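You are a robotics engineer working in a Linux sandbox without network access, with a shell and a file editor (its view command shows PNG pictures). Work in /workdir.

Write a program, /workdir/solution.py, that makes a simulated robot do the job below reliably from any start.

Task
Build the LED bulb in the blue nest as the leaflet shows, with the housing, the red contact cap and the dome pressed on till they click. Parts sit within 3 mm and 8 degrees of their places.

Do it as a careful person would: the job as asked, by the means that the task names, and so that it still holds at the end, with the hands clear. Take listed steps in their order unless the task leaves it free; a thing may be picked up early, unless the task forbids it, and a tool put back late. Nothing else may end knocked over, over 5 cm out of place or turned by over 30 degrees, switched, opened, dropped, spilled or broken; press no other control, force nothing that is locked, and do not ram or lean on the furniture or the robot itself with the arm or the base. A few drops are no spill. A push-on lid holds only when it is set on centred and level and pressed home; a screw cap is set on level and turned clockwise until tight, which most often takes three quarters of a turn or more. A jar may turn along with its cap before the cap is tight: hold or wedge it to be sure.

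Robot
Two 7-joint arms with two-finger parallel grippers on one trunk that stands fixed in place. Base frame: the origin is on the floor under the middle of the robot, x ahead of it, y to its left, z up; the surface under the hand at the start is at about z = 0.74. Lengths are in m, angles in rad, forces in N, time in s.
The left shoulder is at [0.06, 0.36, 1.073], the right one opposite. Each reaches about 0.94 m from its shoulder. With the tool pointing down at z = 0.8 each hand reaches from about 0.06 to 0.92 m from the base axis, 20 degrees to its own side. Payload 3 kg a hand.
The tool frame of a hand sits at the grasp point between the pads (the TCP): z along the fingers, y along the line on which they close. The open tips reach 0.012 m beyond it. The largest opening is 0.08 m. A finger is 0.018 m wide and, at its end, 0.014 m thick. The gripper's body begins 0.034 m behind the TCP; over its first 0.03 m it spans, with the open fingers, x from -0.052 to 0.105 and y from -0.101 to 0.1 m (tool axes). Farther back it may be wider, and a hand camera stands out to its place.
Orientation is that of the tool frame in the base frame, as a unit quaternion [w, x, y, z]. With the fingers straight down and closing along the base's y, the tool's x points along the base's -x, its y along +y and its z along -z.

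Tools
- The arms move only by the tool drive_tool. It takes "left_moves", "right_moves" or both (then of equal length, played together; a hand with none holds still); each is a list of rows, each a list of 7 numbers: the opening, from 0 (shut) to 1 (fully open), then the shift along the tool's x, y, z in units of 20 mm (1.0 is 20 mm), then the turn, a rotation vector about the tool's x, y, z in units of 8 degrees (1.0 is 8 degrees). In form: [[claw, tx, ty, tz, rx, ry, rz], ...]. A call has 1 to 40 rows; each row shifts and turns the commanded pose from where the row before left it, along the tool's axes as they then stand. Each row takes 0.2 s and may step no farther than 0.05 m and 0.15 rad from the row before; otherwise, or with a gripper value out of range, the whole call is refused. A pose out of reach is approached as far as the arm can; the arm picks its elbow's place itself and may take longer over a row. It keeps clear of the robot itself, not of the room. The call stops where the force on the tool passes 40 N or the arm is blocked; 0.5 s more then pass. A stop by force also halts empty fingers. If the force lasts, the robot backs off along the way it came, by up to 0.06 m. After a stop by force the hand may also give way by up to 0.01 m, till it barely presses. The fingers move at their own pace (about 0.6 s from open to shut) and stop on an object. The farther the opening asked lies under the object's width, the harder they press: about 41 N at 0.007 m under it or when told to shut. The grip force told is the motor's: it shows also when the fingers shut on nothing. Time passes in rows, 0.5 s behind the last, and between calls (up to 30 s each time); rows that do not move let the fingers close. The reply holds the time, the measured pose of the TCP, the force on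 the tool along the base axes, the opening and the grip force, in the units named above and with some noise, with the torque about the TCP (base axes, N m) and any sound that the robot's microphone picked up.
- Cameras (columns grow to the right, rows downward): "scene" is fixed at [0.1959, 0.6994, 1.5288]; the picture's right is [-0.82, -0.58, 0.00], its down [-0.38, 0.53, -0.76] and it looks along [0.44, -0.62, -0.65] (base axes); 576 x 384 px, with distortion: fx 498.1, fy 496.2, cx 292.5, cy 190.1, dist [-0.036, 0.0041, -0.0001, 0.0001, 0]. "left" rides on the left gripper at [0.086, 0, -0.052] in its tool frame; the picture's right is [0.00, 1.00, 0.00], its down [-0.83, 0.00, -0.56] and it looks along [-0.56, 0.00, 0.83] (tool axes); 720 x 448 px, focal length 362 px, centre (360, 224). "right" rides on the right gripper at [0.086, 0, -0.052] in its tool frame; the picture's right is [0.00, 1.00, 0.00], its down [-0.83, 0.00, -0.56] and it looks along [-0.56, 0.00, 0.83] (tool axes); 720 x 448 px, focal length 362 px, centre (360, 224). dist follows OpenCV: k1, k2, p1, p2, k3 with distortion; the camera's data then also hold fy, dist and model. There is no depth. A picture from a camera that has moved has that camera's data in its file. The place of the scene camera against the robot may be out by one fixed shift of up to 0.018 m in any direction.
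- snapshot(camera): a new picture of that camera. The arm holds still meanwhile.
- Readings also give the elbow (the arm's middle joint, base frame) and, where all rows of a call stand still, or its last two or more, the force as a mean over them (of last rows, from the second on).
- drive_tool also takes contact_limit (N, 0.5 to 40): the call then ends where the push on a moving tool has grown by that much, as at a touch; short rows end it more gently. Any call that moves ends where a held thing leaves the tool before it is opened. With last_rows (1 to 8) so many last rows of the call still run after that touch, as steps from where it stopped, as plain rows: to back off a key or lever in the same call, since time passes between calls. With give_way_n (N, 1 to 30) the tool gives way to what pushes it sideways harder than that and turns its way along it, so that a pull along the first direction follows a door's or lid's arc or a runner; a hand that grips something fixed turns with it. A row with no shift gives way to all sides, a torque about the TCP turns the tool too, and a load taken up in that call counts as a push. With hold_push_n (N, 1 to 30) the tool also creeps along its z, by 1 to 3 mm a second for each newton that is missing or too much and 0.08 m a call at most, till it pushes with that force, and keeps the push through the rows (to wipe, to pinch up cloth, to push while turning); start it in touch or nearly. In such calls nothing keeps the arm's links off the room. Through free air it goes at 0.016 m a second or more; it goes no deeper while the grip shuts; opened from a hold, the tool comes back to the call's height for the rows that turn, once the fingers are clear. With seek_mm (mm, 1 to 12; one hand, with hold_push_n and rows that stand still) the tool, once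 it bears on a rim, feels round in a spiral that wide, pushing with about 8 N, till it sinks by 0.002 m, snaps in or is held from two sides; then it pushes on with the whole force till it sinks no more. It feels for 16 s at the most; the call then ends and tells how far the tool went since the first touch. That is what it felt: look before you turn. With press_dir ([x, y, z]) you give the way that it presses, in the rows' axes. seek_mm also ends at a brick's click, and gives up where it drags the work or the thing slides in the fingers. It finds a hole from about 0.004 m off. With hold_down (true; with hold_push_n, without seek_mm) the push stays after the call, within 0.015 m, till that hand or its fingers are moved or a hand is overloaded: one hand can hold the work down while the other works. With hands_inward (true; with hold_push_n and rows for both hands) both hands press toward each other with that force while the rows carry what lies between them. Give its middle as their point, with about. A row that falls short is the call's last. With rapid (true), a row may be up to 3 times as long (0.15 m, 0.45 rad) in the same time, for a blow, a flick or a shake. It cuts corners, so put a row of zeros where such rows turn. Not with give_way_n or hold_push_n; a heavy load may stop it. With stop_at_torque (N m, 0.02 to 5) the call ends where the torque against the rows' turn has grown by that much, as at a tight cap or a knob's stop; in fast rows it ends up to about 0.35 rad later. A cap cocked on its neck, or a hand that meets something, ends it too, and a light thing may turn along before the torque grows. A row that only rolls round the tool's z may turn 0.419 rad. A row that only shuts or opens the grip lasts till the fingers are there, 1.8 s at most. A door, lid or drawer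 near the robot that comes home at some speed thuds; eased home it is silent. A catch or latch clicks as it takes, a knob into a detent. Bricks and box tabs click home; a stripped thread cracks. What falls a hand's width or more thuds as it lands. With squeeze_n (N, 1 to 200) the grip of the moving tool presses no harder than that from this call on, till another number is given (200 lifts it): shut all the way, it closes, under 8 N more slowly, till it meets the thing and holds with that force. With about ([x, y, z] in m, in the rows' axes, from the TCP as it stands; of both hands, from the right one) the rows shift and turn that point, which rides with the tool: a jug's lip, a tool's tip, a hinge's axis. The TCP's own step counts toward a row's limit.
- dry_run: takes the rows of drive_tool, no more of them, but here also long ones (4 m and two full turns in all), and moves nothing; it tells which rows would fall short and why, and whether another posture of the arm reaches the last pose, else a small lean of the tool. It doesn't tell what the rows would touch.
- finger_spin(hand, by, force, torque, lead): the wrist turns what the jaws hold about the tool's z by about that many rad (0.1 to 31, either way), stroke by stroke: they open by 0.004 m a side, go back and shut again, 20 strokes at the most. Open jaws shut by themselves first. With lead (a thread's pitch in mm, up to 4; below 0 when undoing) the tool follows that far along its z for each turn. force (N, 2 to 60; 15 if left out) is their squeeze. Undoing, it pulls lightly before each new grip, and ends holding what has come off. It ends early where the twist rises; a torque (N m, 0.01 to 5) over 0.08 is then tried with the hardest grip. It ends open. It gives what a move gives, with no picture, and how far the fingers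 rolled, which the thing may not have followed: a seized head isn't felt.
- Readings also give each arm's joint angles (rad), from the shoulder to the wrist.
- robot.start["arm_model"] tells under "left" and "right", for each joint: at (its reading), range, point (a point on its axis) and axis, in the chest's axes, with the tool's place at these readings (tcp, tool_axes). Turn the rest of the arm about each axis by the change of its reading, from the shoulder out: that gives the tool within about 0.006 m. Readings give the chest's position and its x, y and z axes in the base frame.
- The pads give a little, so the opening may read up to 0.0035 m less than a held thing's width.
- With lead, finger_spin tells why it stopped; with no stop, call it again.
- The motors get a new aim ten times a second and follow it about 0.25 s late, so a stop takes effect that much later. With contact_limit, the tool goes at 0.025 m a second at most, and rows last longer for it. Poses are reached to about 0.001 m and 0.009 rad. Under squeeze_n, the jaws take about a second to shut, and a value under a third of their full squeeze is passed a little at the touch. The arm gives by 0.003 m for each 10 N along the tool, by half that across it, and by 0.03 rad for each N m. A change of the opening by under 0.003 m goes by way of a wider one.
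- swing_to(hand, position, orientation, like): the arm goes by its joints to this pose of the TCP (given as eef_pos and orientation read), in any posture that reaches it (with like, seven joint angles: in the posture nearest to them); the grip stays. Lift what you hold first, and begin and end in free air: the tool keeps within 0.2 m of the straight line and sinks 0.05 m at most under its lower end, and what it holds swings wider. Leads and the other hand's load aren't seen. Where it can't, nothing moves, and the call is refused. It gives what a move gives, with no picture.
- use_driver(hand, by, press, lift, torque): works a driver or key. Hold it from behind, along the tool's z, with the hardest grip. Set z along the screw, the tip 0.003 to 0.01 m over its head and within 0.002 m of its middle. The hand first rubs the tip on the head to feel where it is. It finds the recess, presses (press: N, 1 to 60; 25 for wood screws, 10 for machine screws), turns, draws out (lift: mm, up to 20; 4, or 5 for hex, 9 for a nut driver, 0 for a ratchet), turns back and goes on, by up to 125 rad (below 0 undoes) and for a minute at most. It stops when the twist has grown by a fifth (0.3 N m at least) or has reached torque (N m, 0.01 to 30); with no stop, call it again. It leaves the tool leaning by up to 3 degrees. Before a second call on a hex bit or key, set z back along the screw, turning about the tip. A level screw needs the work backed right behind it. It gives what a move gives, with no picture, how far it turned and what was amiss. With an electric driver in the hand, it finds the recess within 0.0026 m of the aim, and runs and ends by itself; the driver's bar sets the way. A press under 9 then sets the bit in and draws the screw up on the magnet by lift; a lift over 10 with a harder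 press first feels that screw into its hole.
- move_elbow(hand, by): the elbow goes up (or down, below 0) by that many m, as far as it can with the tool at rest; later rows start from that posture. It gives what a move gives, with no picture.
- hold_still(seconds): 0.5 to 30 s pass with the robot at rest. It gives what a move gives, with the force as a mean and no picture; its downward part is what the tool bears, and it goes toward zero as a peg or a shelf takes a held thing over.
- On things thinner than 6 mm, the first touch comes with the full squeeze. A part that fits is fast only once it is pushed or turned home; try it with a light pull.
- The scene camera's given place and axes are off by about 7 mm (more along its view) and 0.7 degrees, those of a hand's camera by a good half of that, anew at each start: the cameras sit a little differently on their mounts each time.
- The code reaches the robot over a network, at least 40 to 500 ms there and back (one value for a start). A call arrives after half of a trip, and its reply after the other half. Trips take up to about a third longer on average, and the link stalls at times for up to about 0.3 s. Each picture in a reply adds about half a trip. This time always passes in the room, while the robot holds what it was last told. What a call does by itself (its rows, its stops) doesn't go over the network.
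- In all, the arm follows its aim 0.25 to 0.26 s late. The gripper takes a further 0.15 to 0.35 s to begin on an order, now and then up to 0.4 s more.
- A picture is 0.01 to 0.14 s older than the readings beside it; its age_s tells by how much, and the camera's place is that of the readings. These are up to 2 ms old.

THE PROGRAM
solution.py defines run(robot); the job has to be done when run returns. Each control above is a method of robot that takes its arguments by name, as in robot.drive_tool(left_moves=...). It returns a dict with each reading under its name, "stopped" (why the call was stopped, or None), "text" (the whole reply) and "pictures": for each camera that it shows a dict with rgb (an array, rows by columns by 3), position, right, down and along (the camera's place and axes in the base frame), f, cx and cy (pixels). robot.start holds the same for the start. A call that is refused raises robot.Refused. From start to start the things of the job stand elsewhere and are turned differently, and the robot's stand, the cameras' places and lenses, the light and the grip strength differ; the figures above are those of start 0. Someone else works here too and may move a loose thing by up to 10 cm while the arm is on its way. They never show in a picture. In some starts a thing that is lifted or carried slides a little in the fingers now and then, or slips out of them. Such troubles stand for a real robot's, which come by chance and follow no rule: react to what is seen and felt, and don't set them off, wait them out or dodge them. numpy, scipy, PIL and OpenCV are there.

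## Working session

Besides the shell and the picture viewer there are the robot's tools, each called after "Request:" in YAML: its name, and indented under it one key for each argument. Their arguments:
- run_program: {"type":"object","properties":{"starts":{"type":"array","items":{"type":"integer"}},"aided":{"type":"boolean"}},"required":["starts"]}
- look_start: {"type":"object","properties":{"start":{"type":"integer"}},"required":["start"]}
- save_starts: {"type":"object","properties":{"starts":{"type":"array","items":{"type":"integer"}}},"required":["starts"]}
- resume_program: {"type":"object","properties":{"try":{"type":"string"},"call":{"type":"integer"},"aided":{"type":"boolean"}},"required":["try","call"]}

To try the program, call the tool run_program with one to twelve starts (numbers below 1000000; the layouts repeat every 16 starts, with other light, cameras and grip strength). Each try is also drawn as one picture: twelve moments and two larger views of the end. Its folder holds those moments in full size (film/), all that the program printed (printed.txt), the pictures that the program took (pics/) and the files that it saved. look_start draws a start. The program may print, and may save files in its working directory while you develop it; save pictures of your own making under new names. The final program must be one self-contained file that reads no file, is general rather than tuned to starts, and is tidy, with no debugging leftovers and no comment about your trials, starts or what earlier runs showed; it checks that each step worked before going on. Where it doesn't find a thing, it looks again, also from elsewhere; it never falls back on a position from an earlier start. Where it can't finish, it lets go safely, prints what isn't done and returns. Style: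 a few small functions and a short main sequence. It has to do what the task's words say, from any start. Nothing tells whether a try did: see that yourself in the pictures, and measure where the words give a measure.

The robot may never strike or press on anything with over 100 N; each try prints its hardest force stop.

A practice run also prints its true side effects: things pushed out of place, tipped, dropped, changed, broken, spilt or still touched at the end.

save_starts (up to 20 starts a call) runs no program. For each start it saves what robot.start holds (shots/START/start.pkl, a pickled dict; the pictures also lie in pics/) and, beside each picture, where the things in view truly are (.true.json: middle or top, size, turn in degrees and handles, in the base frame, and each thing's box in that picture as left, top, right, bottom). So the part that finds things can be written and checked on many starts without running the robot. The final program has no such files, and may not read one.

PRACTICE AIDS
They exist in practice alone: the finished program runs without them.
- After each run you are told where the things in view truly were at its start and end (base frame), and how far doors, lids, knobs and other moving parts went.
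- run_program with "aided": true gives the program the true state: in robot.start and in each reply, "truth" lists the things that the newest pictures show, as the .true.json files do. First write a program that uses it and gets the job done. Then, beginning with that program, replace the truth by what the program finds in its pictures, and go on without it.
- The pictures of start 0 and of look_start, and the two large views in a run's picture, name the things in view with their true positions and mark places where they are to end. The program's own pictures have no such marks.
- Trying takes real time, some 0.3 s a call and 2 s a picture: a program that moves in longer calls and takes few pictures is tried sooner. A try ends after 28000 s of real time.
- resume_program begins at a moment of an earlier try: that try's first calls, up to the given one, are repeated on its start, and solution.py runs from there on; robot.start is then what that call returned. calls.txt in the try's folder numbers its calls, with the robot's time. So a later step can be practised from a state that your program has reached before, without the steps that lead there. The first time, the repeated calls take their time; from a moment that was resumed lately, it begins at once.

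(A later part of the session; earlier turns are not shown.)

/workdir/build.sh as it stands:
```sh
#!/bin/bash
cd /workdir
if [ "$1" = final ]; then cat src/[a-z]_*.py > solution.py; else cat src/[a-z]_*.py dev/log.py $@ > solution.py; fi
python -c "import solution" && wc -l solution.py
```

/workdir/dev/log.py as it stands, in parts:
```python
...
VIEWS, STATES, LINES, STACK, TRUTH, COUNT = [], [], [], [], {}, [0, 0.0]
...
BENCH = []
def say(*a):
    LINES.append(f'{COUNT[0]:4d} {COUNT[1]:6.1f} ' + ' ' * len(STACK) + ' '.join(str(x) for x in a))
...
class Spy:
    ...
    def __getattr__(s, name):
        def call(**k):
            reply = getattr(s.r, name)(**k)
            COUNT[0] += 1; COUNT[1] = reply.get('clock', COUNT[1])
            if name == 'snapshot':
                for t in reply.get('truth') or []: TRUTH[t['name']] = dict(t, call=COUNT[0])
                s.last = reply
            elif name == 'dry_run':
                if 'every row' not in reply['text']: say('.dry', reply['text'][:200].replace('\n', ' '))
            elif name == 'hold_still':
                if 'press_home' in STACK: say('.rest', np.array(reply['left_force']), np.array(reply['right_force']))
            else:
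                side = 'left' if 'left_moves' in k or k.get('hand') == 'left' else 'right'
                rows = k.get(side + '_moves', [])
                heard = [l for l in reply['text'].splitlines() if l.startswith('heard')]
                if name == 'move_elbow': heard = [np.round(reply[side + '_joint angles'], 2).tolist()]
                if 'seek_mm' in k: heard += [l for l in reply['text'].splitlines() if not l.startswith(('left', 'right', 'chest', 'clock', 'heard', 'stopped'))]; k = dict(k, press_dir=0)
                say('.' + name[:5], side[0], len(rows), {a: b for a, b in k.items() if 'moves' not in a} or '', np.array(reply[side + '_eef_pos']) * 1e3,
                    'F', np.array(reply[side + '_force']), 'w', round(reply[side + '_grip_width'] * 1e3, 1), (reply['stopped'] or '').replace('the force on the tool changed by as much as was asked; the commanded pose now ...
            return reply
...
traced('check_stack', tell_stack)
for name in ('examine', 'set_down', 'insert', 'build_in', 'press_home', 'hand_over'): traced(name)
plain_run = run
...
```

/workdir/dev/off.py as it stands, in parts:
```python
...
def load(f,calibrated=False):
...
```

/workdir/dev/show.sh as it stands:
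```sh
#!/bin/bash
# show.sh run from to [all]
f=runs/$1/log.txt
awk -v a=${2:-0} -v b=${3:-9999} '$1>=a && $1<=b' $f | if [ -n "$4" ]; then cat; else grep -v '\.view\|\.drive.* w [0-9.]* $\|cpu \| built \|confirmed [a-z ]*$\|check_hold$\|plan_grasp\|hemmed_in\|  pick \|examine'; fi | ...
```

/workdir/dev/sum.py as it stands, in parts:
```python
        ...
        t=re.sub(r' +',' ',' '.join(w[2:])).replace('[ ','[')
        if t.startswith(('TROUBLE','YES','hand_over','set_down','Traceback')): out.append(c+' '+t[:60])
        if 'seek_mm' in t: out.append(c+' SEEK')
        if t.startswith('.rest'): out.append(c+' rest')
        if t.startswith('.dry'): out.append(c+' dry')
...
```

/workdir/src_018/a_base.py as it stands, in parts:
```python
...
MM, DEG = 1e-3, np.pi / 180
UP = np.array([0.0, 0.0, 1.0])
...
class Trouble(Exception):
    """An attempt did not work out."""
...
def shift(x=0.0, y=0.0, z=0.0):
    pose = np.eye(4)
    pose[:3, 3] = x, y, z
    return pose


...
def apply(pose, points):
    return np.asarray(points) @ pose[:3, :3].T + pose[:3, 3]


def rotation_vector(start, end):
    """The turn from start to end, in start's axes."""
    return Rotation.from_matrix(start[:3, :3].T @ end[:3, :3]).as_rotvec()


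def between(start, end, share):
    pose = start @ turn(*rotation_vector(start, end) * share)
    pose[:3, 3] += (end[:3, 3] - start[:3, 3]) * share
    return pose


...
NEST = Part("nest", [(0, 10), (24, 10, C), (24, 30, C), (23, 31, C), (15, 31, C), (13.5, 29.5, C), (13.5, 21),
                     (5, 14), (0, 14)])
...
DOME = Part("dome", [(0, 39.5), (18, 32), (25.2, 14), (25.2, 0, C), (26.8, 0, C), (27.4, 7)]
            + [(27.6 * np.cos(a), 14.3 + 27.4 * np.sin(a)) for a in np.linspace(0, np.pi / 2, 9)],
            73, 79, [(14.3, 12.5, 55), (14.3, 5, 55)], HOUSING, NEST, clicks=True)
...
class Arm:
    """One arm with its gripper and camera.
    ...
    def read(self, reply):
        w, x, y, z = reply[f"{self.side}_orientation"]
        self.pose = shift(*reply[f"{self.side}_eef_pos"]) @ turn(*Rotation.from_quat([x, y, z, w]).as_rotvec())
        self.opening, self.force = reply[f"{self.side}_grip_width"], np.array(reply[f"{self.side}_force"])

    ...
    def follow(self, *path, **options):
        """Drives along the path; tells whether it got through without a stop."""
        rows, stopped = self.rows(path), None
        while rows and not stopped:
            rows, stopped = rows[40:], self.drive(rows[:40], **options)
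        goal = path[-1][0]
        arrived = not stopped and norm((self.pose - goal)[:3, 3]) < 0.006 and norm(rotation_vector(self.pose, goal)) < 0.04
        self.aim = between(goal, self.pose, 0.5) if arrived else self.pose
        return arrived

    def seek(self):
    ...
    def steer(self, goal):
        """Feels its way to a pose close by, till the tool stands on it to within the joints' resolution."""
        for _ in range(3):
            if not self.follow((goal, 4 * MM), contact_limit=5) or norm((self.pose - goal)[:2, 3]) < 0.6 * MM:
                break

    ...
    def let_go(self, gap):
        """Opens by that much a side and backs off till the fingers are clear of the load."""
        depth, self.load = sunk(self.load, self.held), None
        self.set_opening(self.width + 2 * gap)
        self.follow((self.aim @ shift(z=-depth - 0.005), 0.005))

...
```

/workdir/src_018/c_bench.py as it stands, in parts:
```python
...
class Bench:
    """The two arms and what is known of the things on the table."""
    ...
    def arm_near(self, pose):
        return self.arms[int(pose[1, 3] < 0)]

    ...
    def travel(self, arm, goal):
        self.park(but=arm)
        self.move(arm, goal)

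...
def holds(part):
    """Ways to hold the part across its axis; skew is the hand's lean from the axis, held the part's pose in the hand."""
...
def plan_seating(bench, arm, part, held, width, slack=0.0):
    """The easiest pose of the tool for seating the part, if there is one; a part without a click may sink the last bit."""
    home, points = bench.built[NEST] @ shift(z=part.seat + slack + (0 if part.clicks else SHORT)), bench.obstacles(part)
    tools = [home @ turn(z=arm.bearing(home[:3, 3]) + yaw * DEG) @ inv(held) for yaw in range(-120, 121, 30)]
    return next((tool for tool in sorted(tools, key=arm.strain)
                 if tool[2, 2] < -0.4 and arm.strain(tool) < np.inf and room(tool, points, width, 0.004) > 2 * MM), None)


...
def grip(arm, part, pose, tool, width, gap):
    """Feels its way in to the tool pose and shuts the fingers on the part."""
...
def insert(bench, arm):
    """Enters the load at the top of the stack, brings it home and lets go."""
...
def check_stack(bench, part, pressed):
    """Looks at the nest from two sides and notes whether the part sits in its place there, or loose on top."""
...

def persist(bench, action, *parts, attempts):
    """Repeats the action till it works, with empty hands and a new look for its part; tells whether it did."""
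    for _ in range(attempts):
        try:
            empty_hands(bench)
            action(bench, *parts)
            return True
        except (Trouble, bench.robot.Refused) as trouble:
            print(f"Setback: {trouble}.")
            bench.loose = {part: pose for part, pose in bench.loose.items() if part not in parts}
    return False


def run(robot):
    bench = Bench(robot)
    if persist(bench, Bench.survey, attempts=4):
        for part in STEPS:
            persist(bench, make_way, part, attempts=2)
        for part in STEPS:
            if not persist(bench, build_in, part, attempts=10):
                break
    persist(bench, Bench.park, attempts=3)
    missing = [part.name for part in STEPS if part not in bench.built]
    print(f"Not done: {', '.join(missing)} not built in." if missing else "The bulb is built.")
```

```bash
cd /workdir; dev/show.sh 018_start112 14 22 all | grep -v view; echo; dev/show.sh 018_start112 148 173 all| grep -v "view\|built"; echo; dev/show.sh 018_start116 212 222 all| grep -v "view\|built"; grep -n "" runs/018_start112/calls.txt | sed -n '20,21p;171,172p' | cut -c1-300
```

```text
15 . l 12 [471.3 440.2 1046.8] F [-0.7 -1.3 0.4] w 80.1 
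16 .move_ l 0 {'hand': 'left', 'by': 0.1} [471.1 439.8 1046.6] F [0.3 0.1 0.2] w 80.1 [0.08, -0.43, -0.31, 2.59, 0.02, 0.86, -1.01]
17 . r 12 [523.3 -356.1 1018.6] F [-1.6 0.8 -0.4] w 79.9 
20 . r 7 [739.7 -374.7 1022.2] F [0. -0.3 -0.5] w 79.9 
20 TROUBLE the right hand does not get through
20 survey
21 . r 12 [473.5 -440.1 1051.] F [0.3 0.1 -0.6] w 79.9 
22 .move_ r 0 {'hand': 'right', 'by': 0.1} [474.1 -439.6 1050.9] F [0.2 0.3 0.8] w 79.9 [-0.04, -0.42, -0.19, 2.58, 0.09, 0.88, -1.05]

148 cpu 5
148 build_in heat sink
148 pick heat sink
148 examine heat sink
149 . l 12 [470.9 440.5 1051.8] F [-0.3 0.1 0.3] w 16.4 
150 .move_ l 0 {'hand': 'left', 'by': 0.1} [471. 440.1 1052.] F [-0.5 -0.4 0.4] w 16.4 [-0.06, -0.42, -0.18, 2.58, 0.1, 0.89, -1.07]
151 . r 11 [605.3 -115.6 836.] F [0.2 0.1 -0.3] w 79.9 
154 . r 12 [606.6 -118.9 835.] F [-0.4 -0.5 0.1] w 79.9 
156 heat sink at [604.1 -101.8 759.] tilt 126.5 ERR [14.1 -52.8 11.] tt 0 age 0 match [0.5, 0.15]
156 TROUBLE the heat sink is not where it was seen
156 build_in heat sink
156 check_stack heat sink
157 . r 11 [468. -442. 1049.] F [0.3 0. 1.] w 79.9 
158 .move_ r 0 {'hand': 'right', 'by': 0.1} [468. -441.8 1048.8] F [1.1 -0.1 0.8] w 79.9 [-0.35, -0.42, 0.1, 2.58, 0.25, 0.9, -1.19]
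159 . l 10 [636.8 154.8 907.8] F [-0.6 0.6 -0.1] w 16.4 
162 . l 12 [635.7 147.2 910.] F [-0.3 0.2 -0.1] w 16.4 
164 survey
165 . l 8 [543.4 340.2 1021.6] F [0. -0.4 0.5] w 16.4 
168 . l 7 [764.2 360.2 1021.2] F [-0.3 -0.3 -0.2] w 16.4 
171 . l 7 [740.1 142. 1019.] F [-1. 0.5 -0.4] w 16.4 
171 TROUBLE the left hand does not get through
171 build_in heat sink
171 check_stack heat sink
172 . l 12 [639.3 151.1 911.9] F [-0.1 0.1 0.2] w 16.4 

213 . l 12 [737.3 48.6 926.] F [0.6 -0.2 -1.] w 25.9 
215 build_in dome
215 pick dome
215 examine dome
216 . l 13 [470.4 437.7 1049.1] F [-0.5 -0.1 -0.3] w 25.9 
217 .move_ l 0 {'hand': 'left', 'by': 0.1} [470.7 437.6 1049.1] F [-0.5 0.5 0.7] w 25.9 [-0.22, -0.41, -0.02, 2.58, 0.18, 0.89, -1.13]
218 . r 15 [764.8 -417.7 840.5] F [-0.7 0.5 -0.2] w 27.9 
218 TROUBLE the right hand does not get through
218 build_in dome
218 check_stack dome
219 . r 15 [468.5 -438.5 1048.2] F [-0.2 -0.6 0.2] w 27.9 
220 .move_ r 0 {'hand': 'right', 'by': 0.1} [468.5 -438.5 1048.] F [1.3 -0.4 0.6] w 27.9 [-0.19, -0.42, -0.04, 2.6, 0.18, 0.88, -1.13]
221 . l 13 [740.4 55.8 937.2] F [0. 0.6 0.] w 25.9 
20:20 28.0 s drive_tool
21:21 31.0 s drive_tool
171:171 311.4 s drive_tool
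172:172 314.8 s drive_tool
```

```bash
cd /workdir; for r in 115 116 117 120; do dev/show.sh 018_start$r 66 79 all | grep -v "view\|check_\|insert\|press_home" | grep -A9 "held"| grep -v "w 3[0-9]\."; grep "nest \[" runs/018_start$r/log.txt | cut -c12-; done | cut -c1-130
```

```text
67 held [1.3 0. 30.4] axis [-0.4 0.] screw shell at [640.2 50. 791.4] tilt 0.6 ERR [-0.8 -0. 0.4] tt 0 age 0
68 . l 4 {5} [641. 49. 796.5] F [1.1 0.5 -0.4] w 25.4 
69 . l 5 {6} [640.6 48.2 793.] F [0.2 -0.4 0.5] w 25.4 
70 . l 12 {6} [641.3 48.6 792.7] F [0. -0.6 -0.4] w 25.4 stopped in row 5 TOUCH
71 .rest [-0.5 0.1 -0.6] [0.7 0. 0.4]
72 . l 12 {6} [640.5 49.8 785.] F [-0.9 0.3 0.1] w 25.4 stopped in row 12 TOUCH
   nest [640.   49.9 740.3] [ 2.4  1.4 -3.5] [ 1.2 -1.   1.6]
67 held [-2.3 0. 31.7] axis [-1.8 0.] screw shell at [743. 49.5 792.2] tilt 1.3 ERR [2. -1.5 -0.8] tt 3 age 0
68 . l 4 {5} [737.1 52. 797.3] F [1.2 0.1 -0.3] w 25.9 
69 . l 1 {5} [736.9 50.2 798.3] F [-1. 0.5 0.] w 25.9 
70 . l 1 {5} [737.4 51.8 798.3] F [0.3 -0.3 0.3] w 25.9 
71 . l 5 {6} [736.4 51. 794.] F [0.2 -1.3 0.6] w 25.9 
72 . l 12 {6} [738.2 51.1 792.2] F [0.8 -0.8 -0.3] w 25.7 stopped in row 8 TOUCH
73 .rest [1.6 -0.5 1.8] [0.7 0.2 0.3]
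74 . l 1 [738. 50.6 792.3] F [0.7 0. 1.1] w 25.7 
75 . l 10 {6} [738. 50.5 791.] F [-0.6 0. 0.6] w 25.7 stopped in row 7 TOUCH
76 .rest [1.4 -1.7 -0.5] [0.3 0.5 0.2]
   nest [740.   49.9 740.3] [3.6 1.6 3.6] [ 3.9  3.2 -0.6]
67 held [0.1 0. 30.] axis [-0.7 0.] screw shell at [639.6 98.9 793.8] tilt 0.2 ERR [-0.4 -0.1 0.8] tt 1 age 0
68 . l 4 {5} [639.6 100.9 796.7] F [-0.2 -0.5 -0.6] w 25.6 
69 . l 1 {5} [639.5 100.9 796.8] F [0.2 0.2 -0.1] w 25.6 
70 . l 1 {5} [639.3 99.1 797.4] F [-0.1 0.3 -0.4] w 25.6 
71 . l 5 {6} [640. 100.9 792.2] F [-0.3 -0.1 -0.3] w 25.6 
72 . l 11 {6} [640.5 100.2 792.3] F [0. -0.3 0.4] w 25.6 stopped in row 4 TOUCH
73 .rest [0.7 0.3 0.6] [-0.1 -0.4 0.2]
74 . l 11 {6} [639.6 100.8 784.9] F [0.5 -0.6 1.] w 25.6 stopped in row 11 TOUCH
   nest [639.9 100.  740.3] [-2.5  2.9  1.3] [ 1.9 -0.  -6.4]
66 held [0.9 0. 30.9] axis [0.3 0.] screw shell at [565.8 -72.3 753.3] tilt 0.1 ERR [-0.2 -0.3 0.3] tt 0 age 3
66 cpu 7
67 . r 8 [640.7 -49.6 810.8] F [0.9 0.5 0.3] w 25.3 
69 held [1.3 0. 30.3] axis [-0.2 0.] screw shell at [639.4 -50.6 793.5] tilt 0.3 ERR [-0.6 -0.6 0.5] tt 1 age 0
70 . r 4 {5} [641.2 -49.6 797.6] F [-0.7 -0.3 -0.3] w 25.3 
71 . r 5 {6} [641.5 -49.8 793.2] F [-0.2 0.5 -0.4] w 25.3 
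72 . r 12 {6} [641.3 -49.5 792.1] F [0.5 -0.4 0.9] w 25.3 stopped in row 6 TOUCH
73 .rest [-0.2 -1. 0.] [-0.1 -0.4 -0.5]
74 . r 11 {6} [641. -49.6 785.3] F [-0.6 0.6 0.] w 25.3 stopped in row 11 TOUCH
   nest [639.9 -50.  740.3] [ 1.1 -2.3  3.3] [ 0.1  0.1 -2.5]
```

```bash
cd /workdir; python - <<'E'
def sub(s,a,b):
    assert s.count(a)==1,(s.count(a),a); return s.replace(a,b)
p='src/a_base.py'; s=open(p).read()
s=sub(s,'''        arrived = not stopped and norm((self.pose - goal)[:3, 3]) < 0.006 and norm(rotation_vector(self.pose, goal)) < 0.04
        self.aim = between(goal, self.pose, 0.5) if arrived else self.pose
        return arrived
''','''        miss = max(norm((self.pose - goal)[:3, 3]), 0.15 * norm(rotation_vector(self.pose, goal)))
        if not stopped and miss < 0.006:
            self.aim = between(goal, self.pose, 0.5)
        return not stopped and miss < 0.013
''')
open(p,'w').write(s)
E
./build.sh
```

```text
1269 solution.py
```

Request:
run_program:
  starts: [122,123,124,125,126,127,129,130,131,132,133,142]
  aided: true

```text
start 122: the program ran to its end; ended at 475 s after 250 calls; force stops 0; side effects: none; picture: runs/019_start122/film.png
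truly, at the start (base frame, m): screw shell middle [0.77, 0.161, 0.753], turned -46.0 degrees; driver middle [0.777, 0.113, 0.774], turned 56.0 degrees; heat sink middle [0.616, -0.109, 0.755], turned -142.0 degrees; diode board middle [0.594, -0.288, 0.759], turned -76.0 degrees; lamp housing middle [0.519, 0.122, 0.764], turned -10.0 degrees; contact cap middle [0.734, -0.282, 0.745], turned 27.0 degrees; opal dome middle [0.475, -0.377, 0.761], turned 82.0 degrees; drilled parts holder middle [0.577, 0.124, 0.749], turned -69.0 degrees; pegged parts holder middle [0.601, -0.317, 0.75], turned -76.0 degrees
truly, at the end (base frame, m): screw shell middle [0.64, -0.05, 0.767], turned -36.0 degrees; driver middle [0.64, -0.051, 0.807], turned 35.0 degrees; heat sink middle [0.639, -0.05, 0.822], turned 173.0 degrees; lamp housing middle [0.64, -0.05, 0.795], turned -16.0 degrees; contact cap middle [0.64, -0.051, 0.841], turned 52.0 degrees; opal dome middle [0.64, -0.05, 0.834], turned 94.0 degrees; pegged parts holder middle [0.601, -0.317, 0.75], turned -76.0 degrees; drilled parts holder middle [0.577, 0.124, 0.749], turned -69.0 degrees
Setback: the dome needs a better grip.
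The bulb is built.

start 123: the program ran to its end; ended at 482 s after 230 calls; force stops 0; side effects: none; picture: runs/019_start123/film.png
truly, at the start (base frame, m): screw shell middle [0.634, 0.064, 0.753], turned 147.0 degrees; driver middle [0.521, -0.163, 0.774], turned 70.0 degrees; heat sink middle [0.534, -0.29, 0.748], turned 64.0 degrees; diode board middle [0.659, -0.208, 0.759], turned -80.0 degrees; lamp housing middle [0.713, 0.055, 0.764], turned -121.0 degrees; contact cap middle [0.704, -0.054, 0.745], turned -125.0 degrees; opal dome middle [0.645, -0.433, 0.761], turned 172.0 degrees; pegged parts holder middle [0.665, -0.238, 0.75], turned -80.0 degrees; drilled parts holder middle [0.64, 0.21, 0.749], turned -90.0 degrees; leaflet middle [0.911, 0.027, 0.873], turned -103.0 degrees
truly, at the end (base frame, m): screw shell middle [0.64, 0.0, 0.767], turned 141.0 degrees; diode board middle [0.64, -0.001, 0.831], turned -63.0 degrees; lamp housing middle [0.64, 0.0, 0.795], turned -122.0 degrees; contact cap middle [0.64, -0.001, 0.841], turned -94.0 degrees; opal dome middle [0.64, 0.0, 0.834], turned -156.0 degrees; drilled parts holder middle [0.64, 0.21, 0.749], turned -90.0 degrees; pegged parts holder middle [0.665, -0.238, 0.75], turned -80.0 degrees
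The bulb is built.

start 124: the program ran to its end; ended at 573 s after 277 calls; force stops 0; side effects: none; picture: runs/019_start124/film.png
truly, at the start (base frame, m): screw shell middle [0.661, -0.116, 0.753], turned -14.0 degrees; driver middle [0.626, -0.068, 0.774], turned -53.0 degrees; heat sink middle [0.847, -0.024, 0.748], turned 66.0 degrees; diode board middle [0.802, -0.293, 0.759], turned -72.0 degrees; lamp housing middle [0.597, 0.229, 0.764], turned -158.0 degrees; contact cap middle [0.745, -0.005, 0.755], turned -62.0 degrees; opal dome middle [0.631, -0.179, 0.761], turned 92.0 degrees; drilled parts holder middle [0.74, 0.16, 0.749], turned -90.0 degrees; pegged parts holder middle [0.811, -0.321, 0.75], turned -72.0 degrees
truly, at the end (base frame, m): screw shell middle [0.74, -0.05, 0.767], turned 25.0 degrees; lamp housing middle [0.74, -0.05, 0.795], turned -175.0 degrees; contact cap middle [0.74, -0.05, 0.841], turned -98.0 degrees; opal dome middle [0.74, -0.05, 0.834], turned 102.0 degrees
The bulb is built.

start 125: the program ran to its end; ended at 577 s after 277 calls; force stops 0; side effects: none; picture: runs/019_start125/film.png
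truly, at the start (base frame, m): screw shell middle [0.723, 0.368, 0.753], turned -169.0 degrees; driver middle [0.75, 0.234, 0.774], turned 11.0 degrees; heat sink middle [0.706, 0.059, 0.748], turned 127.0 degrees; diode board middle [0.64, -0.11, 0.759], turned -90.0 degrees; lamp housing middle [0.533, 0.173, 0.764], turned 142.0 degrees; contact cap middle [0.623, -0.344, 0.745], turned 20.0 degrees; opal dome middle [0.437, -0.23, 0.761], turned -104.0 degrees; drilled parts holder middle [0.64, 0.31, 0.749], turned -90.0 degrees; pegged parts holder middle [0.64, -0.14, 0.75], turned -90.0 degrees
truly, at the end (base frame, m): screw shell middle [0.64, 0.1, 0.767], turned 170.0 degrees; driver middle [0.64, 0.1, 0.807], turned 1.0 degrees; heat sink middle [0.64, 0.1, 0.822], turned 87.0 degrees; diode board middle [0.641, 0.1, 0.831], turned -82.0 degrees; lamp housing middle [0.64, 0.1, 0.795], turned 132.0 degrees; opal dome middle [0.64, 0.1, 0.834], turned -79.0 degrees; drilled parts holder middle [0.64, 0.31, 0.749], turned -90.0 degrees
Setback: the screw shell is not where it was seen.
The bulb is built.

start 126: the program ran to its end; ended at 608 s after 281 calls; force stops 0; side effects: none; picture: runs/019_start126/film.png
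truly, at the start (base frame, m): screw shell middle [0.697, 0.209, 0.753], turned 24.0 degrees; driver middle [0.656, 0.106, 0.774], turned -43.0 degrees; heat sink middle [0.686, -0.069, 0.748], turned 6.0 degrees; diode board middle [0.506, -0.265, 0.759], turned -82.0 degrees; lamp housing middle [0.494, 0.18, 0.764], turned -121.0 degrees; contact cap middle [0.628, -0.408, 0.745], turned -105.0 degrees; opal dome middle [0.473, -0.168, 0.767], turned 34.0 degrees; pegged parts holder middle [0.51, -0.295, 0.75], turned -82.0 degrees; drilled parts holder middle [0.59, 0.11, 0.749], turned -90.0 degrees; leaflet middle [0.888, -0.05, 0.873], turned -89.0 degrees; small parts crate middle [0.92, 0.38, 0.785], turned -96.0 degrees
truly, at the end (base frame, m): screw shell middle [0.59, -0.1, 0.767], turned -10.0 degrees; driver middle [0.59, -0.101, 0.807], turned -55.0 degrees; heat sink middle [0.59, -0.101, 0.822], turned -29.0 degrees; diode board middle [0.59, -0.101, 0.831], turned -72.0 degrees; lamp housing middle [0.59, -0.101, 0.795], turned -139.0 degrees; opal dome middle [0.59, -0.102, 0.834], turned 52.0 degrees; pegged parts holder middle [0.51, -0.295, 0.75], turned -82.0 degrees
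Setback: the screw shell is not properly between the fingers.
The bulb is built.

start 127: the program ran to its end; ended at 442 s after 244 calls; force stops 0; side effects: none; picture: runs/019_start127/film.png
truly, at the start (base frame, m): screw shell middle [0.82, 0.289, 0.753], turned 42.0 degrees; driver middle [0.609, 0.054, 0.774], turned 163.0 degrees; heat sink middle [0.596, -0.056, 0.748], turned -46.0 degrees; diode board middle [0.772, -0.202, 0.759], turned -73.0 degrees; lamp housing middle [0.835, 0.363, 0.764], turned -46.0 degrees; contact cap middle [0.741, -0.049, 0.745], turned 13.0 degrees; opal dome middle [0.822, -0.381, 0.765], turned 83.0 degrees; drilled parts holder middle [0.74, 0.26, 0.749], turned -90.0 degrees; pegged parts holder middle [0.781, -0.231, 0.75], turned -73.0 degrees
truly, at the end (base frame, m): screw shell middle [0.74, 0.05, 0.767], turned -12.0 degrees; driver middle [0.739, 0.05, 0.807], turned 170.0 degrees; heat sink middle [0.739, 0.051, 0.822], turned -25.0 degrees; lamp housing middle [0.74, 0.05, 0.795], turned -70.0 degrees; contact cap middle [0.739, 0.05, 0.841], turned -1.0 degrees; opal dome middle [0.74, 0.05, 0.834], turned 129.0 degrees; drilled parts holder middle [0.74, 0.26, 0.749], turned -90.0 degrees
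The bulb is built.

start 129: the program ran to its end; ended at 564 s after 290 calls; force stops 0; side effects: none; picture: runs/019_start129/film.png
truly, at the start (base frame, m): screw shell middle [0.537, -0.031, 0.752], turned 98.0 degrees; driver middle [0.6, -0.097, 0.774], turned -36.0 degrees; heat sink middle [0.462, 0.023, 0.748], turned 148.0 degrees; diode board middle [0.492, -0.174, 0.759], turned -93.0 degrees; lamp housing middle [0.452, 0.228, 0.764], turned 149.0 degrees; contact cap middle [0.693, -0.019, 0.745], turned 50.0 degrees; opal dome middle [0.634, -0.25, 0.761], turned 38.0 degrees; drilled parts holder middle [0.59, 0.21, 0.749], turned -90.0 degrees; pegged parts holder middle [0.49, -0.204, 0.75], turned -93.0 degrees; leaflet middle [0.837, 0.096, 0.873], turned -87.0 degrees
truly, at the end (base frame, m): screw shell middle [0.59, 0.0, 0.767], turned 136.0 degrees; driver middle [0.59, -0.001, 0.807], turned -32.0 degrees; heat sink middle [0.59, -0.001, 0.822], turned 168.0 degrees; lamp housing middle [0.59, 0.0, 0.795], turned 129.0 degrees; contact cap middle [0.59, -0.001, 0.841], turned 54.0 degrees; opal dome middle [0.59, -0.001, 0.834], turned 57.0 degrees; pegged parts holder middle [0.49, -0.204, 0.75], turned -93.0 degrees; drilled parts holder middle [0.59, 0.21, 0.749], turned -90.0 degrees
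Setback: the heat sink is not where it was seen.
The bulb is built.

start 130: the program ran to its end; ended at 525 s after 231 calls; force stops 0; side effects: none; picture: runs/019_start130/film.png
truly, at the start (base frame, m): screw shell middle [0.688, 0.236, 0.753], turned -139.0 degrees; driver middle [0.472, 0.38, 0.774], turned 139.0 degrees; heat sink middle [0.703, -0.139, 0.748], turned 21.0 degrees; diode board middle [0.59, -0.11, 0.759], turned -90.0 degrees; lamp housing middle [0.393, 0.193, 0.764], turned 173.0 degrees; contact cap middle [0.763, -0.245, 0.745], turned 95.0 degrees; opal dome middle [0.481, -0.134, 0.761], turned 64.0 degrees; pegged parts holder middle [0.59, -0.14, 0.75], turned -90.0 degrees; drilled parts holder middle [0.59, 0.31, 0.749], turned -90.0 degrees; leaflet middle [0.871, 0.143, 0.873], turned -75.0 degrees
truly, at the end (base frame, m): screw shell middle [0.59, 0.1, 0.767], turned -148.0 degrees; driver middle [0.59, 0.099, 0.807], turned 115.0 degrees; heat sink middle [0.591, 0.099, 0.822], turned 47.0 degrees; diode board middle [0.591, 0.099, 0.831], turned -78.0 degrees; lamp housing middle [0.59, 0.1, 0.795], turned 177.0 degrees; opal dome middle [0.59, 0.1, 0.834], turned 75.0 degrees; drilled parts holder middle [0.59, 0.31, 0.749], turned -90.0 degrees; pegged parts holder middle [0.59, -0.14, 0.75], turned -90.0 degrees
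The bulb is built.

start 131: the program ran to its end; ended at 488 s after 241 calls; force stops 0; side effects: none; picture: runs/019_start131/film.png
truly, at the start (base frame, m): screw shell middle [0.694, 0.032, 0.753], turned -114.0 degrees; driver middle [0.749, 0.055, 0.774], turned 104.0 degrees; heat sink middle [0.619, -0.014, 0.754], turned 61.0 degrees; diode board middle [0.61, -0.214, 0.759], turned -81.0 degrees; lamp housing middle [0.763, -0.068, 0.764], turned -37.0 degrees; contact cap middle [0.686, -0.231, 0.745], turned -2.0 degrees; opal dome middle [0.675, -0.371, 0.765], turned 56.0 degrees; drilled parts holder middle [0.64, 0.26, 0.749], turned -90.0 degrees; pegged parts holder middle [0.615, -0.244, 0.75], turned -81.0 degrees; leaflet middle [0.925, 0.04, 0.873], turned -92.0 degrees
truly, at the end (base frame, m): screw shell middle [0.64, 0.05, 0.767], turned -112.0 degrees; driver middle [0.64, 0.05, 0.807], turned 107.0 degrees; heat sink middle [0.64, 0.049, 0.822], turned 24.0 degrees; lamp housing middle [0.64, 0.05, 0.795], turned -31.0 degrees; opal dome middle [0.64, 0.049, 0.834], turned 117.0 degrees; drilled parts holder middle [0.64, 0.26, 0.749], turned -90.0 degrees; pegged parts holder middle [0.615, -0.244, 0.75], turned -81.0 degrees
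The bulb is built.

start 132: the program ran to its end; ended at 588 s after 279 calls; force stops 0; side effects: none; picture: runs/019_start132/film.png
truly, at the start (base frame, m): screw shell middle [0.586, 0.237, 0.753], turned -90.0 degrees; driver middle [0.624, 0.349, 0.774], turned -110.0 degrees; heat sink middle [0.615, -0.211, 0.748], turned -32.0 degrees; diode board middle [0.745, -0.138, 0.759], turned -90.0 degrees; lamp housing middle [0.855, 0.105, 0.764], turned -90.0 degrees; contact cap middle [0.668, 0.087, 0.745], turned -66.0 degrees; opal dome middle [0.768, -0.412, 0.761], turned 74.0 degrees; pegged parts holder middle [0.745, -0.168, 0.75], turned -90.0 degrees; drilled parts holder middle [0.74, 0.26, 0.749], turned -90.0 degrees
truly, at the end (base frame, m): screw shell middle [0.74, 0.05, 0.767], turned 162.0 degrees; heat sink middle [0.74, 0.05, 0.822], turned -16.0 degrees; diode board middle [0.74, 0.05, 0.831], turned -74.0 degrees; lamp housing middle [0.74, 0.05, 0.795], turned -98.0 degrees; contact cap middle [0.74, 0.051, 0.841], turned -102.0 degrees; opal dome middle [0.74, 0.05, 0.834], turned 105.0 degrees; drilled parts holder middle [0.74, 0.26, 0.749], turned -90.0 degrees
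Setback: the screw shell is not where it was seen.
The bulb is built.

start 133: the program ran to its end; ended at 488 s after 257 calls; force stops 0; side effects: none; picture: runs/019_start133/film.png
truly, at the start (base frame, m): screw shell middle [0.579, 0.239, 0.753], turned 71.0 degrees; driver middle [0.748, 0.07, 0.774], turned -178.0 degrees; heat sink middle [0.742, 0.011, 0.748], turned 152.0 degrees; diode board middle [0.557, -0.106, 0.759], turned -79.0 degrees; lamp housing middle [0.487, 0.447, 0.764], turned -84.0 degrees; contact cap middle [0.596, 0.048, 0.749], turned -66.0 degrees; opal dome middle [0.729, -0.201, 0.761], turned 81.0 degrees; pegged parts holder middle [0.563, -0.136, 0.75], turned -79.0 degrees; drilled parts holder middle [0.64, 0.31, 0.749], turned -90.0 degrees
truly, at the end (base frame, m): heat sink middle [0.64, 0.1, 0.822], turned 143.0 degrees; diode board middle [0.64, 0.099, 0.831], turned -69.0 degrees; lamp housing middle [0.64, 0.1, 0.795], turned -123.0 degrees; contact cap middle [0.64, 0.099, 0.841], turned 172.0 degrees; opal dome middle [0.64, 0.099, 0.834], turned 104.0 degrees; drilled parts holder middle [0.64, 0.31, 0.749], turned -90.0 degrees; pegged parts holder middle [0.563, -0.136, 0.75], turned -79.0 degrees
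Setback: the contact cap needs a better grip.
The bulb is built.

start 142: the program ran to its end; ended at 489 s after 237 calls; force stops 0; side effects: none; picture: runs/019_start142/film.png
truly, at the start (base frame, m): screw shell middle [0.697, 0.209, 0.753], turned 24.0 degrees; driver middle [0.656, 0.105, 0.774], turned -43.0 degrees; heat sink middle [0.686, -0.069, 0.748], turned 6.0 degrees; diode board middle [0.506, -0.265, 0.759], turned -82.0 degrees; lamp housing middle [0.494, 0.18, 0.764], turned -121.0 degrees; contact cap middle [0.628, -0.408, 0.745], turned -105.0 degrees; opal dome middle [0.473, -0.168, 0.767], turned 34.0 degrees; pegged parts holder middle [0.51, -0.295, 0.75], turned -82.0 degrees; drilled parts holder middle [0.59, 0.11, 0.749], turned -90.0 degrees
truly, at the end (base frame, m): screw shell middle [0.59, -0.1, 0.767], turned -16.0 degrees; driver middle [0.589, -0.1, 0.807], turned -55.0 degrees; heat sink middle [0.589, -0.1, 0.822], turned -28.0 degrees; diode board middle [0.59, -0.1, 0.831], turned -74.0 degrees; lamp housing middle [0.59, -0.1, 0.795], turned -132.0 degrees; opal dome middle [0.59, -0.101, 0.834], turned 51.0 degrees; pegged parts holder middle [0.51, -0.295, 0.75], turned -82.0 degrees
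The bulb is built.
```

```bash
cd /workdir; python dev/sum.py 019
```

```text
019_start122 | snaps 3 | 218 slide dome -0.5 -2.6 | 218 TROUBLE the dome needs a better grip | 218 set_down
019_start123 | snaps 3
019_start124 | snaps 3 | 54 YES | 60 cost 20.6 right yaw 165 skew 30 roll 0 gap 8 tips 7.9 | 66 set_down | 71 YES | 81 set_down | 240 slide contact cap -2.0 -0.9
019_start125 | snaps 3 | 61 screw shell match [0.0] | 61 ERR screw screw shell -11.5 -78. -1.  | 61 TROUBLE the screw shell is not where it was seen | 112 rest
019_start126 | snaps 3 | 66 TROUBLE the screw shell is not properly between the fingers | 241 slide contact cap -0.2 2.7 | 279 ERR built driver -0.2 2.4 0.3 | 279 ERR built diode board -0.6 2.1 -0.2 | 279 ERR built contact cap -0.4 2.5 -0.2
019_start127 | snaps 3 | 73 rest | 75 rest
019_start129 | snaps 3 | 148 heat sink match [0.03, 0.04] | 148 ERR heat  heat sink 42.5 -2.4 15.2 | 148 TROUBLE the heat sink is not where it was seen
019_start130 | snaps 3
019_start131 | snaps 3 | 71 rest
019_start132 | snaps 3 | 60 screw shell match [0.0, 0.08] | 60 ERR screw screw shell -29.3 54.8 6.1 | 60 TROUBLE the screw shell is not where it was seen | 110 slide screw shell 2.0 -0.3
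019_start133 | snaps 3 | 73 rest | 192 cost 56.0 left yaw 24 skew 70 roll 0 gap 8 tips 7.1 direct False | 198 TROUBLE the contact cap needs a better grip | 198 set_down
019_start142 | snaps 3 | 73 rest
```

```bash
cd /workdir; dev/show.sh 019_start126 55 67 all | grep -v "view\|cpu\|hemmed" | cut -c1-150; echo ...; dev/show.sh 019_start126 238 281 all | grep -v "view\|cpu\|nest at\|check_\|examine\|plan_\|pick" | cut -c1-150
```

```text
55 . l 9 [693.1 207.8 834.2] F [0.6 0.4 0.7] w 80.0 
57 screw shell at [696.3 208.9 754.] tilt 0.9 ERR [-0.7 -0.1 1.] tt 0 age 0 match [0.97]
57 plan_grasp screw shell
58 cost 2.1 left yaw -0 skew -0 roll 0 gap 8 tips 18.5 direct True
59 . l 6 [697.3 209.5 801.6] F [-0.5 -0.4 0.4] w 42.1 
61 screw shell at [697. 209. 753.8] tilt 0.0 ERR [-0. 0. 0.8] tt 0 age 0 match [0.93]
62 . l 7 {4} [696.7 209.5 776.9] F [-0.5 -0.4 0.] w 42.1 
63 . l 4 {4} [696.6 209.4 771.3] F [1.4 0.4 -0.3] w 42.1 
64 . l 1 [696.4 208.5 771.1] F [0.3 -0.5 0.] w 0.0 
65 . l 1 [696.4 208.5 771.1] F [0.3 -0.1 -0.1] w 42.1 
66 . l 3 [696.5 208.1 783.6] F [-0.5 -0.6 -0.5] w 42.1 
66 TROUBLE the screw shell is not properly between the fingers
66 build_in screw shell
66 check_stack screw shell
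67 . l 11 [468.9 440.1 1047.7] F [-0.4 0.4 0.] w 42.1 
...
238 . r 1 [627.8 -407.9 755.1] F [-0.7 -0.2 -0.6] w 17.0 
238 held [-0.9 0. 14.8] axis [0. 0.] contact cap at [628.7 -407.9 745.8] tilt 0.0 ERR [0.7 0.1 0.8] tt 0 age 3
238 insert
239 . r 22 [588.4 -99.3 863.7] F [0.7 0.3 0.2] w 17.0 
241 held [-1.1 0. 17.5] axis [0.3 0.] contact cap at [589.3 -98.9 851.7] tilt 0.3 ERR [1.3 0.1 -1.3] tt 0 age 0
242 . r 1 {5} [588.4 -99.6 861.4] F [0.4 0.1 -0.2] w 17.0 
243 . r 5 {6} [588.1 -99.5 856.7] F [0.1 0. 0.] w 17.0 
243 press_home
244 . r 7 {6} [588.4 -99.2 852.3] F [0.9 -0.4 4.4] w 17.0 heard: snap
245 . r 1 [588.5 -99.3 852.4] F [0.3 -0.6 0.9] w 26.0 
246 . r 3 [587.8 -99.2 860.3] F [0.4 -0.7 -0.1] w 26.0 
247 . r 7 [586. -99.3 925.9] F [0.2 0.1 -0.1] w 26.0 
250 . r 13 [589. -103.5 926.2] F [-0.3 0.8 -0.2] w 26.0 
252 built screw shell at [590. -100.3 767.3] tilt 0.6 ERR [0. -0.3 0.3] tt 0 age 0
252 built housing at [590.4 -99.8 795.4] tilt 1.4 ERR [0.4 0.2 0.4] tt 0 age 0
252 built driver at [589.8 -98.6 807.3] tilt 1.5 ERR [-0.2 0.4 0.3] tt 0 age 0
252 built heat sink at [589.7 -99.6 821.8] tilt 0.2 ERR [0.7 -0.6 -0.2] tt 0 age 0
252 built diode board at [589.4 -98.9 830.8] tilt 0.7 ERR [-0.6 0.1 -0.2] tt 0 age 0
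252 built contact cap at [589.6 -99.5 840.8] tilt 1.6 ERR [-0.4 -0.5 -0.2] tt 0 age 0
252 build_in dome
253 . r 15 [470.8 -167.7 848.] F [-0.4 0.4 0.7] w 26.0 
256 . r 12 [472.2 -171.6 848.1] F [-0.5 -0.2 0.4] w 26.0 
258 dome at [473.5 -167.9 766.7] tilt 15.1 ERR [0.5 0.1 -0.3] tt 14 age 0 match [0.98, 1.0]
259 cost 3.2 right yaw 8 skew 0 roll -13 gap 8 tips 9.3 direct True
260 . r 11 [466.1 -158.8 809.1] F [0.1 -0.2 -0.5] w 70.7 
262 dome at [473.3 -167.6 766.9] tilt 15.1 ERR [0.3 0.4 -0.1] tt 14 age 0 match [0.99]
263 . r 10 {4} [472.4 -165.9 773.1] F [0.3 0.4 0.2] w 70.7 
264 . r 4 {4} [472.9 -166.8 767.4] F [0.4 0.6 0.2] w 70.7 
265 . r 1 [472.8 -167. 767.3] F [0.7 0.1 0.] w 54.2 
265 held [-0.4 0. 21.7] axis [0.1 0.] dome at [473.3 -167.1 766.5] tilt 15.2 ERR [0.3 0.9 -0.5] tt 14 age 3
265 insert
266 . r 16 [590.8 -99.3 876.] F [-0.1 0.8 0.7] w 54.2 
268 held [-0.2 0. 21.3] axis [1. 0.] dome at [590.6 -99.7 875.6] tilt 0.9 ERR [-0.4 0.3 -0.4] tt 3 age 0
269 . r 9 {5} [589.6 -99.7 843.3] F [-0.4 -0.1 -0.4] w 54.2 
270 . r 5 {6} [589.8 -99.8 839.] F [-0.2 0.2 0.3] w 54.2 
270 press_home
271 . r 8 {6} [590.4 -101.7 834.7] F [1.2 -3.3 0.4] w 54.2 stopped in row 8 TOUCH heard: snap
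272 . r 1 [589.5 -99.5 834.1] F [0.1 -0.6 -0.1] w 63.0 
273 . r 8 [590.1 -99.1 871.8] F [-0.1 -0.9 0.4] w 63.0 
274 . r 8 [585.9 -98.7 935.2] F [-0.1 0.9 -0.1] w 63.0 
277 . r 12 [589.4 -103.2 935.6] F [0.5 -0.4 -1.] w 63.0 
279 built screw shell at [590. -100.3 767.3] tilt 0.6 ERR [0. -0.3 0.3] tt 2 age 0
279 built housing at [590.4 -101.1 795.4] tilt 1.6 ERR [0.4 -0.1 0.4] tt 2 age 0
279 built driver at [589.8 -98.6 807.3] tilt 1.5 ERR [-0.2 2.4 0.3] tt 2 age 0
279 built heat sink at [589.7 -99.6 821.8] tilt 0.2 ERR [-0.3 1.4 -0.2] tt 2 age 0
279 built diode board at [589.4 -98.9 830.8] tilt 0.7 ERR [-0.6 2.1 -0.2] tt 2 age 0
279 built contact cap at [589.6 -99.5 840.8] tilt 1.6 ERR [-0.4 2.5 -0.2] tt 2 age 0
279 built dome at [590.3 -102. 834.1] tilt 1.8 ERR [0.3 -0. 0.1] tt 2 age 0
280 . r 10 [468.6 -440.4 1049.5] F [-0.7 0.5 0.7] w 63.0 
281 .move_ r 0 {'hand': 'right', 'by': 0.1} [468.7 -440.3 1049.4] F [0.6 0.1 0.] w 63.0 [-0.19, -0.42, -0.04, 2.59, 0.16, 0.89, -1.12]
```

```bash
cd /workdir; python - <<'E'
def sub(s,a,b):
    assert s.count(a)==1,(s.count(a),a); return s.replace(a,b)
p='src/c_bench.py'; s=open(p).read()
s=sub(s,'''def persist(''','''def straighten(bench):
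    """Takes the finished bulb by its dome and brings it upright if it leans in the nest."""
    pose, hold = bench.built[DOME], min(holds(DOME), key=lambda hold: hold.cost + (hold.held[2, 3] < 0.015) * 4)
    arm, lean = bench.arm_near(pose), (apply(pose, DOME.middle) - bench.built[NEST][:3, 3]) * [1, 1, 0]
    if norm(lean) > 1.6 * MM:
        upright = plan_seating(bench, arm, DOME, hold.held, hold.width)
        arm.claw = (hold.width + 0.016) / 0.08
        bench.travel(arm, shift(*lean + 0.045 * UP) @ upright)
        grip(arm, DOME, pose, shift(*lean) @ upright, hold.width, 0.008)
        arm.steer(upright)
        arm.let_go(0.008)
        check_stack(bench, DOME, pressed=True)
        raise Trouble("the bulb leaned in the nest")


def persist(''')
s=sub(s,'''                break
    persist(bench, Bench.park''','''                break
        else:
            persist(bench, straighten, attempts=3)
    persist(bench, Bench.park''')
open(p,'w').write(s)
p='dev/log.py'; s=open(p).read()
s=sub(s,"'hand_over')","'hand_over', 'straighten')")
s=sub(s,"            reply = getattr(s.r, name)(**k)\n","            if name == 'drive_tool' and 'HOOK' in globals(): k = HOOK(k) or k\n            reply = getattr(s.r, name)(**k)\n")
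open(p,'w').write(s)
E
cat > dev/e3.py <<'E'
RNG, DROPPED = [], set()
def HOOK(k):
    """drops the load somewhere on its way to the nest"""
    if not STACK or STACK[-1] != 'insert' or 'contact_limit' in k: return
    key = 'left_moves' if 'left_moves' in k else 'right_moves'; arm = BENCH[0].arms[key[0] == 'r']
    rows = k[key]
    if not arm.load or arm.load in DROPPED or len(rows) < 4: return
    DROPPED.add(arm.load)
    if RNG[0].random() > P_DROP: return
    n = int(RNG[0].integers(2, len(rows) + 1)); wide = min(1, (arm.width + 0.012) / 0.08)
    rows = rows[:n] + [[wide, *r[1:]] for r in (rows + [[0] * 7] * 4)[n:n + 3]] + [[wide] + [0] * 6] * 2 + [[0, 0, 0, -2, 0, 0, 0]] * 1 + [[0] * 7] * 4
    say('DROP', arm.load.name, 'row', n, 'of', len(k[key]))
    return {key: rows[:40]}
P_DROP = 0.6
def dev_run(robot):
    RNG.append(np.random.default_rng(int(robot.start['pictures']['left']['rgb'].astype(np.int64).sum())))
    plain_run(robot)
E
cat > dev/e4.py <<'E'
plain_let_go = Arm.let_go
def bent_let_go(arm, gap):
    if arm.load is DOME and STACK[-1] == 'insert':
        a = np.random.default_rng(COUNT[0]).random() * 6.28
        arm.follow((shift(.0035 * np.cos(a), .0035 * np.sin(a)) @ arm.aim, MM), contact_limit=8); say('BENT')
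    plain_let_go(arm, gap)
Arm.let_go = bent_let_go
E
sed -i "s/('TROUBLE','YES',/('DROP','TROUBLE','YES',/; s/t\[:60\])/t[:60].replace('TROUBLE the ','! ').replace(' has slipped out of the fingers',' out'))/; s/if t.startswith('.rest'): out.append(c+' rest')/if t.startswith('.rest') and not out[-1:]==['rest']: out.append('rest')/" dev/sum.py; python - <<'E'
import sys; sys.path.insert(0,'/workdir/dev')
from off import *
for h in sorted(holds(DOME),key=lambda h:h.cost)[:6]: print(h.cost,h.held[2,3])
E
./build.sh dev/e3.py dev/e4.py
```

```text
0.0 0.0138
0.0 -0.0148
1.9999999999999978 -0.01458275086807457
2.0 0.013582750868074573
2.0 0.013582750868074575
2.0 0.0213
1311 solution.py
```

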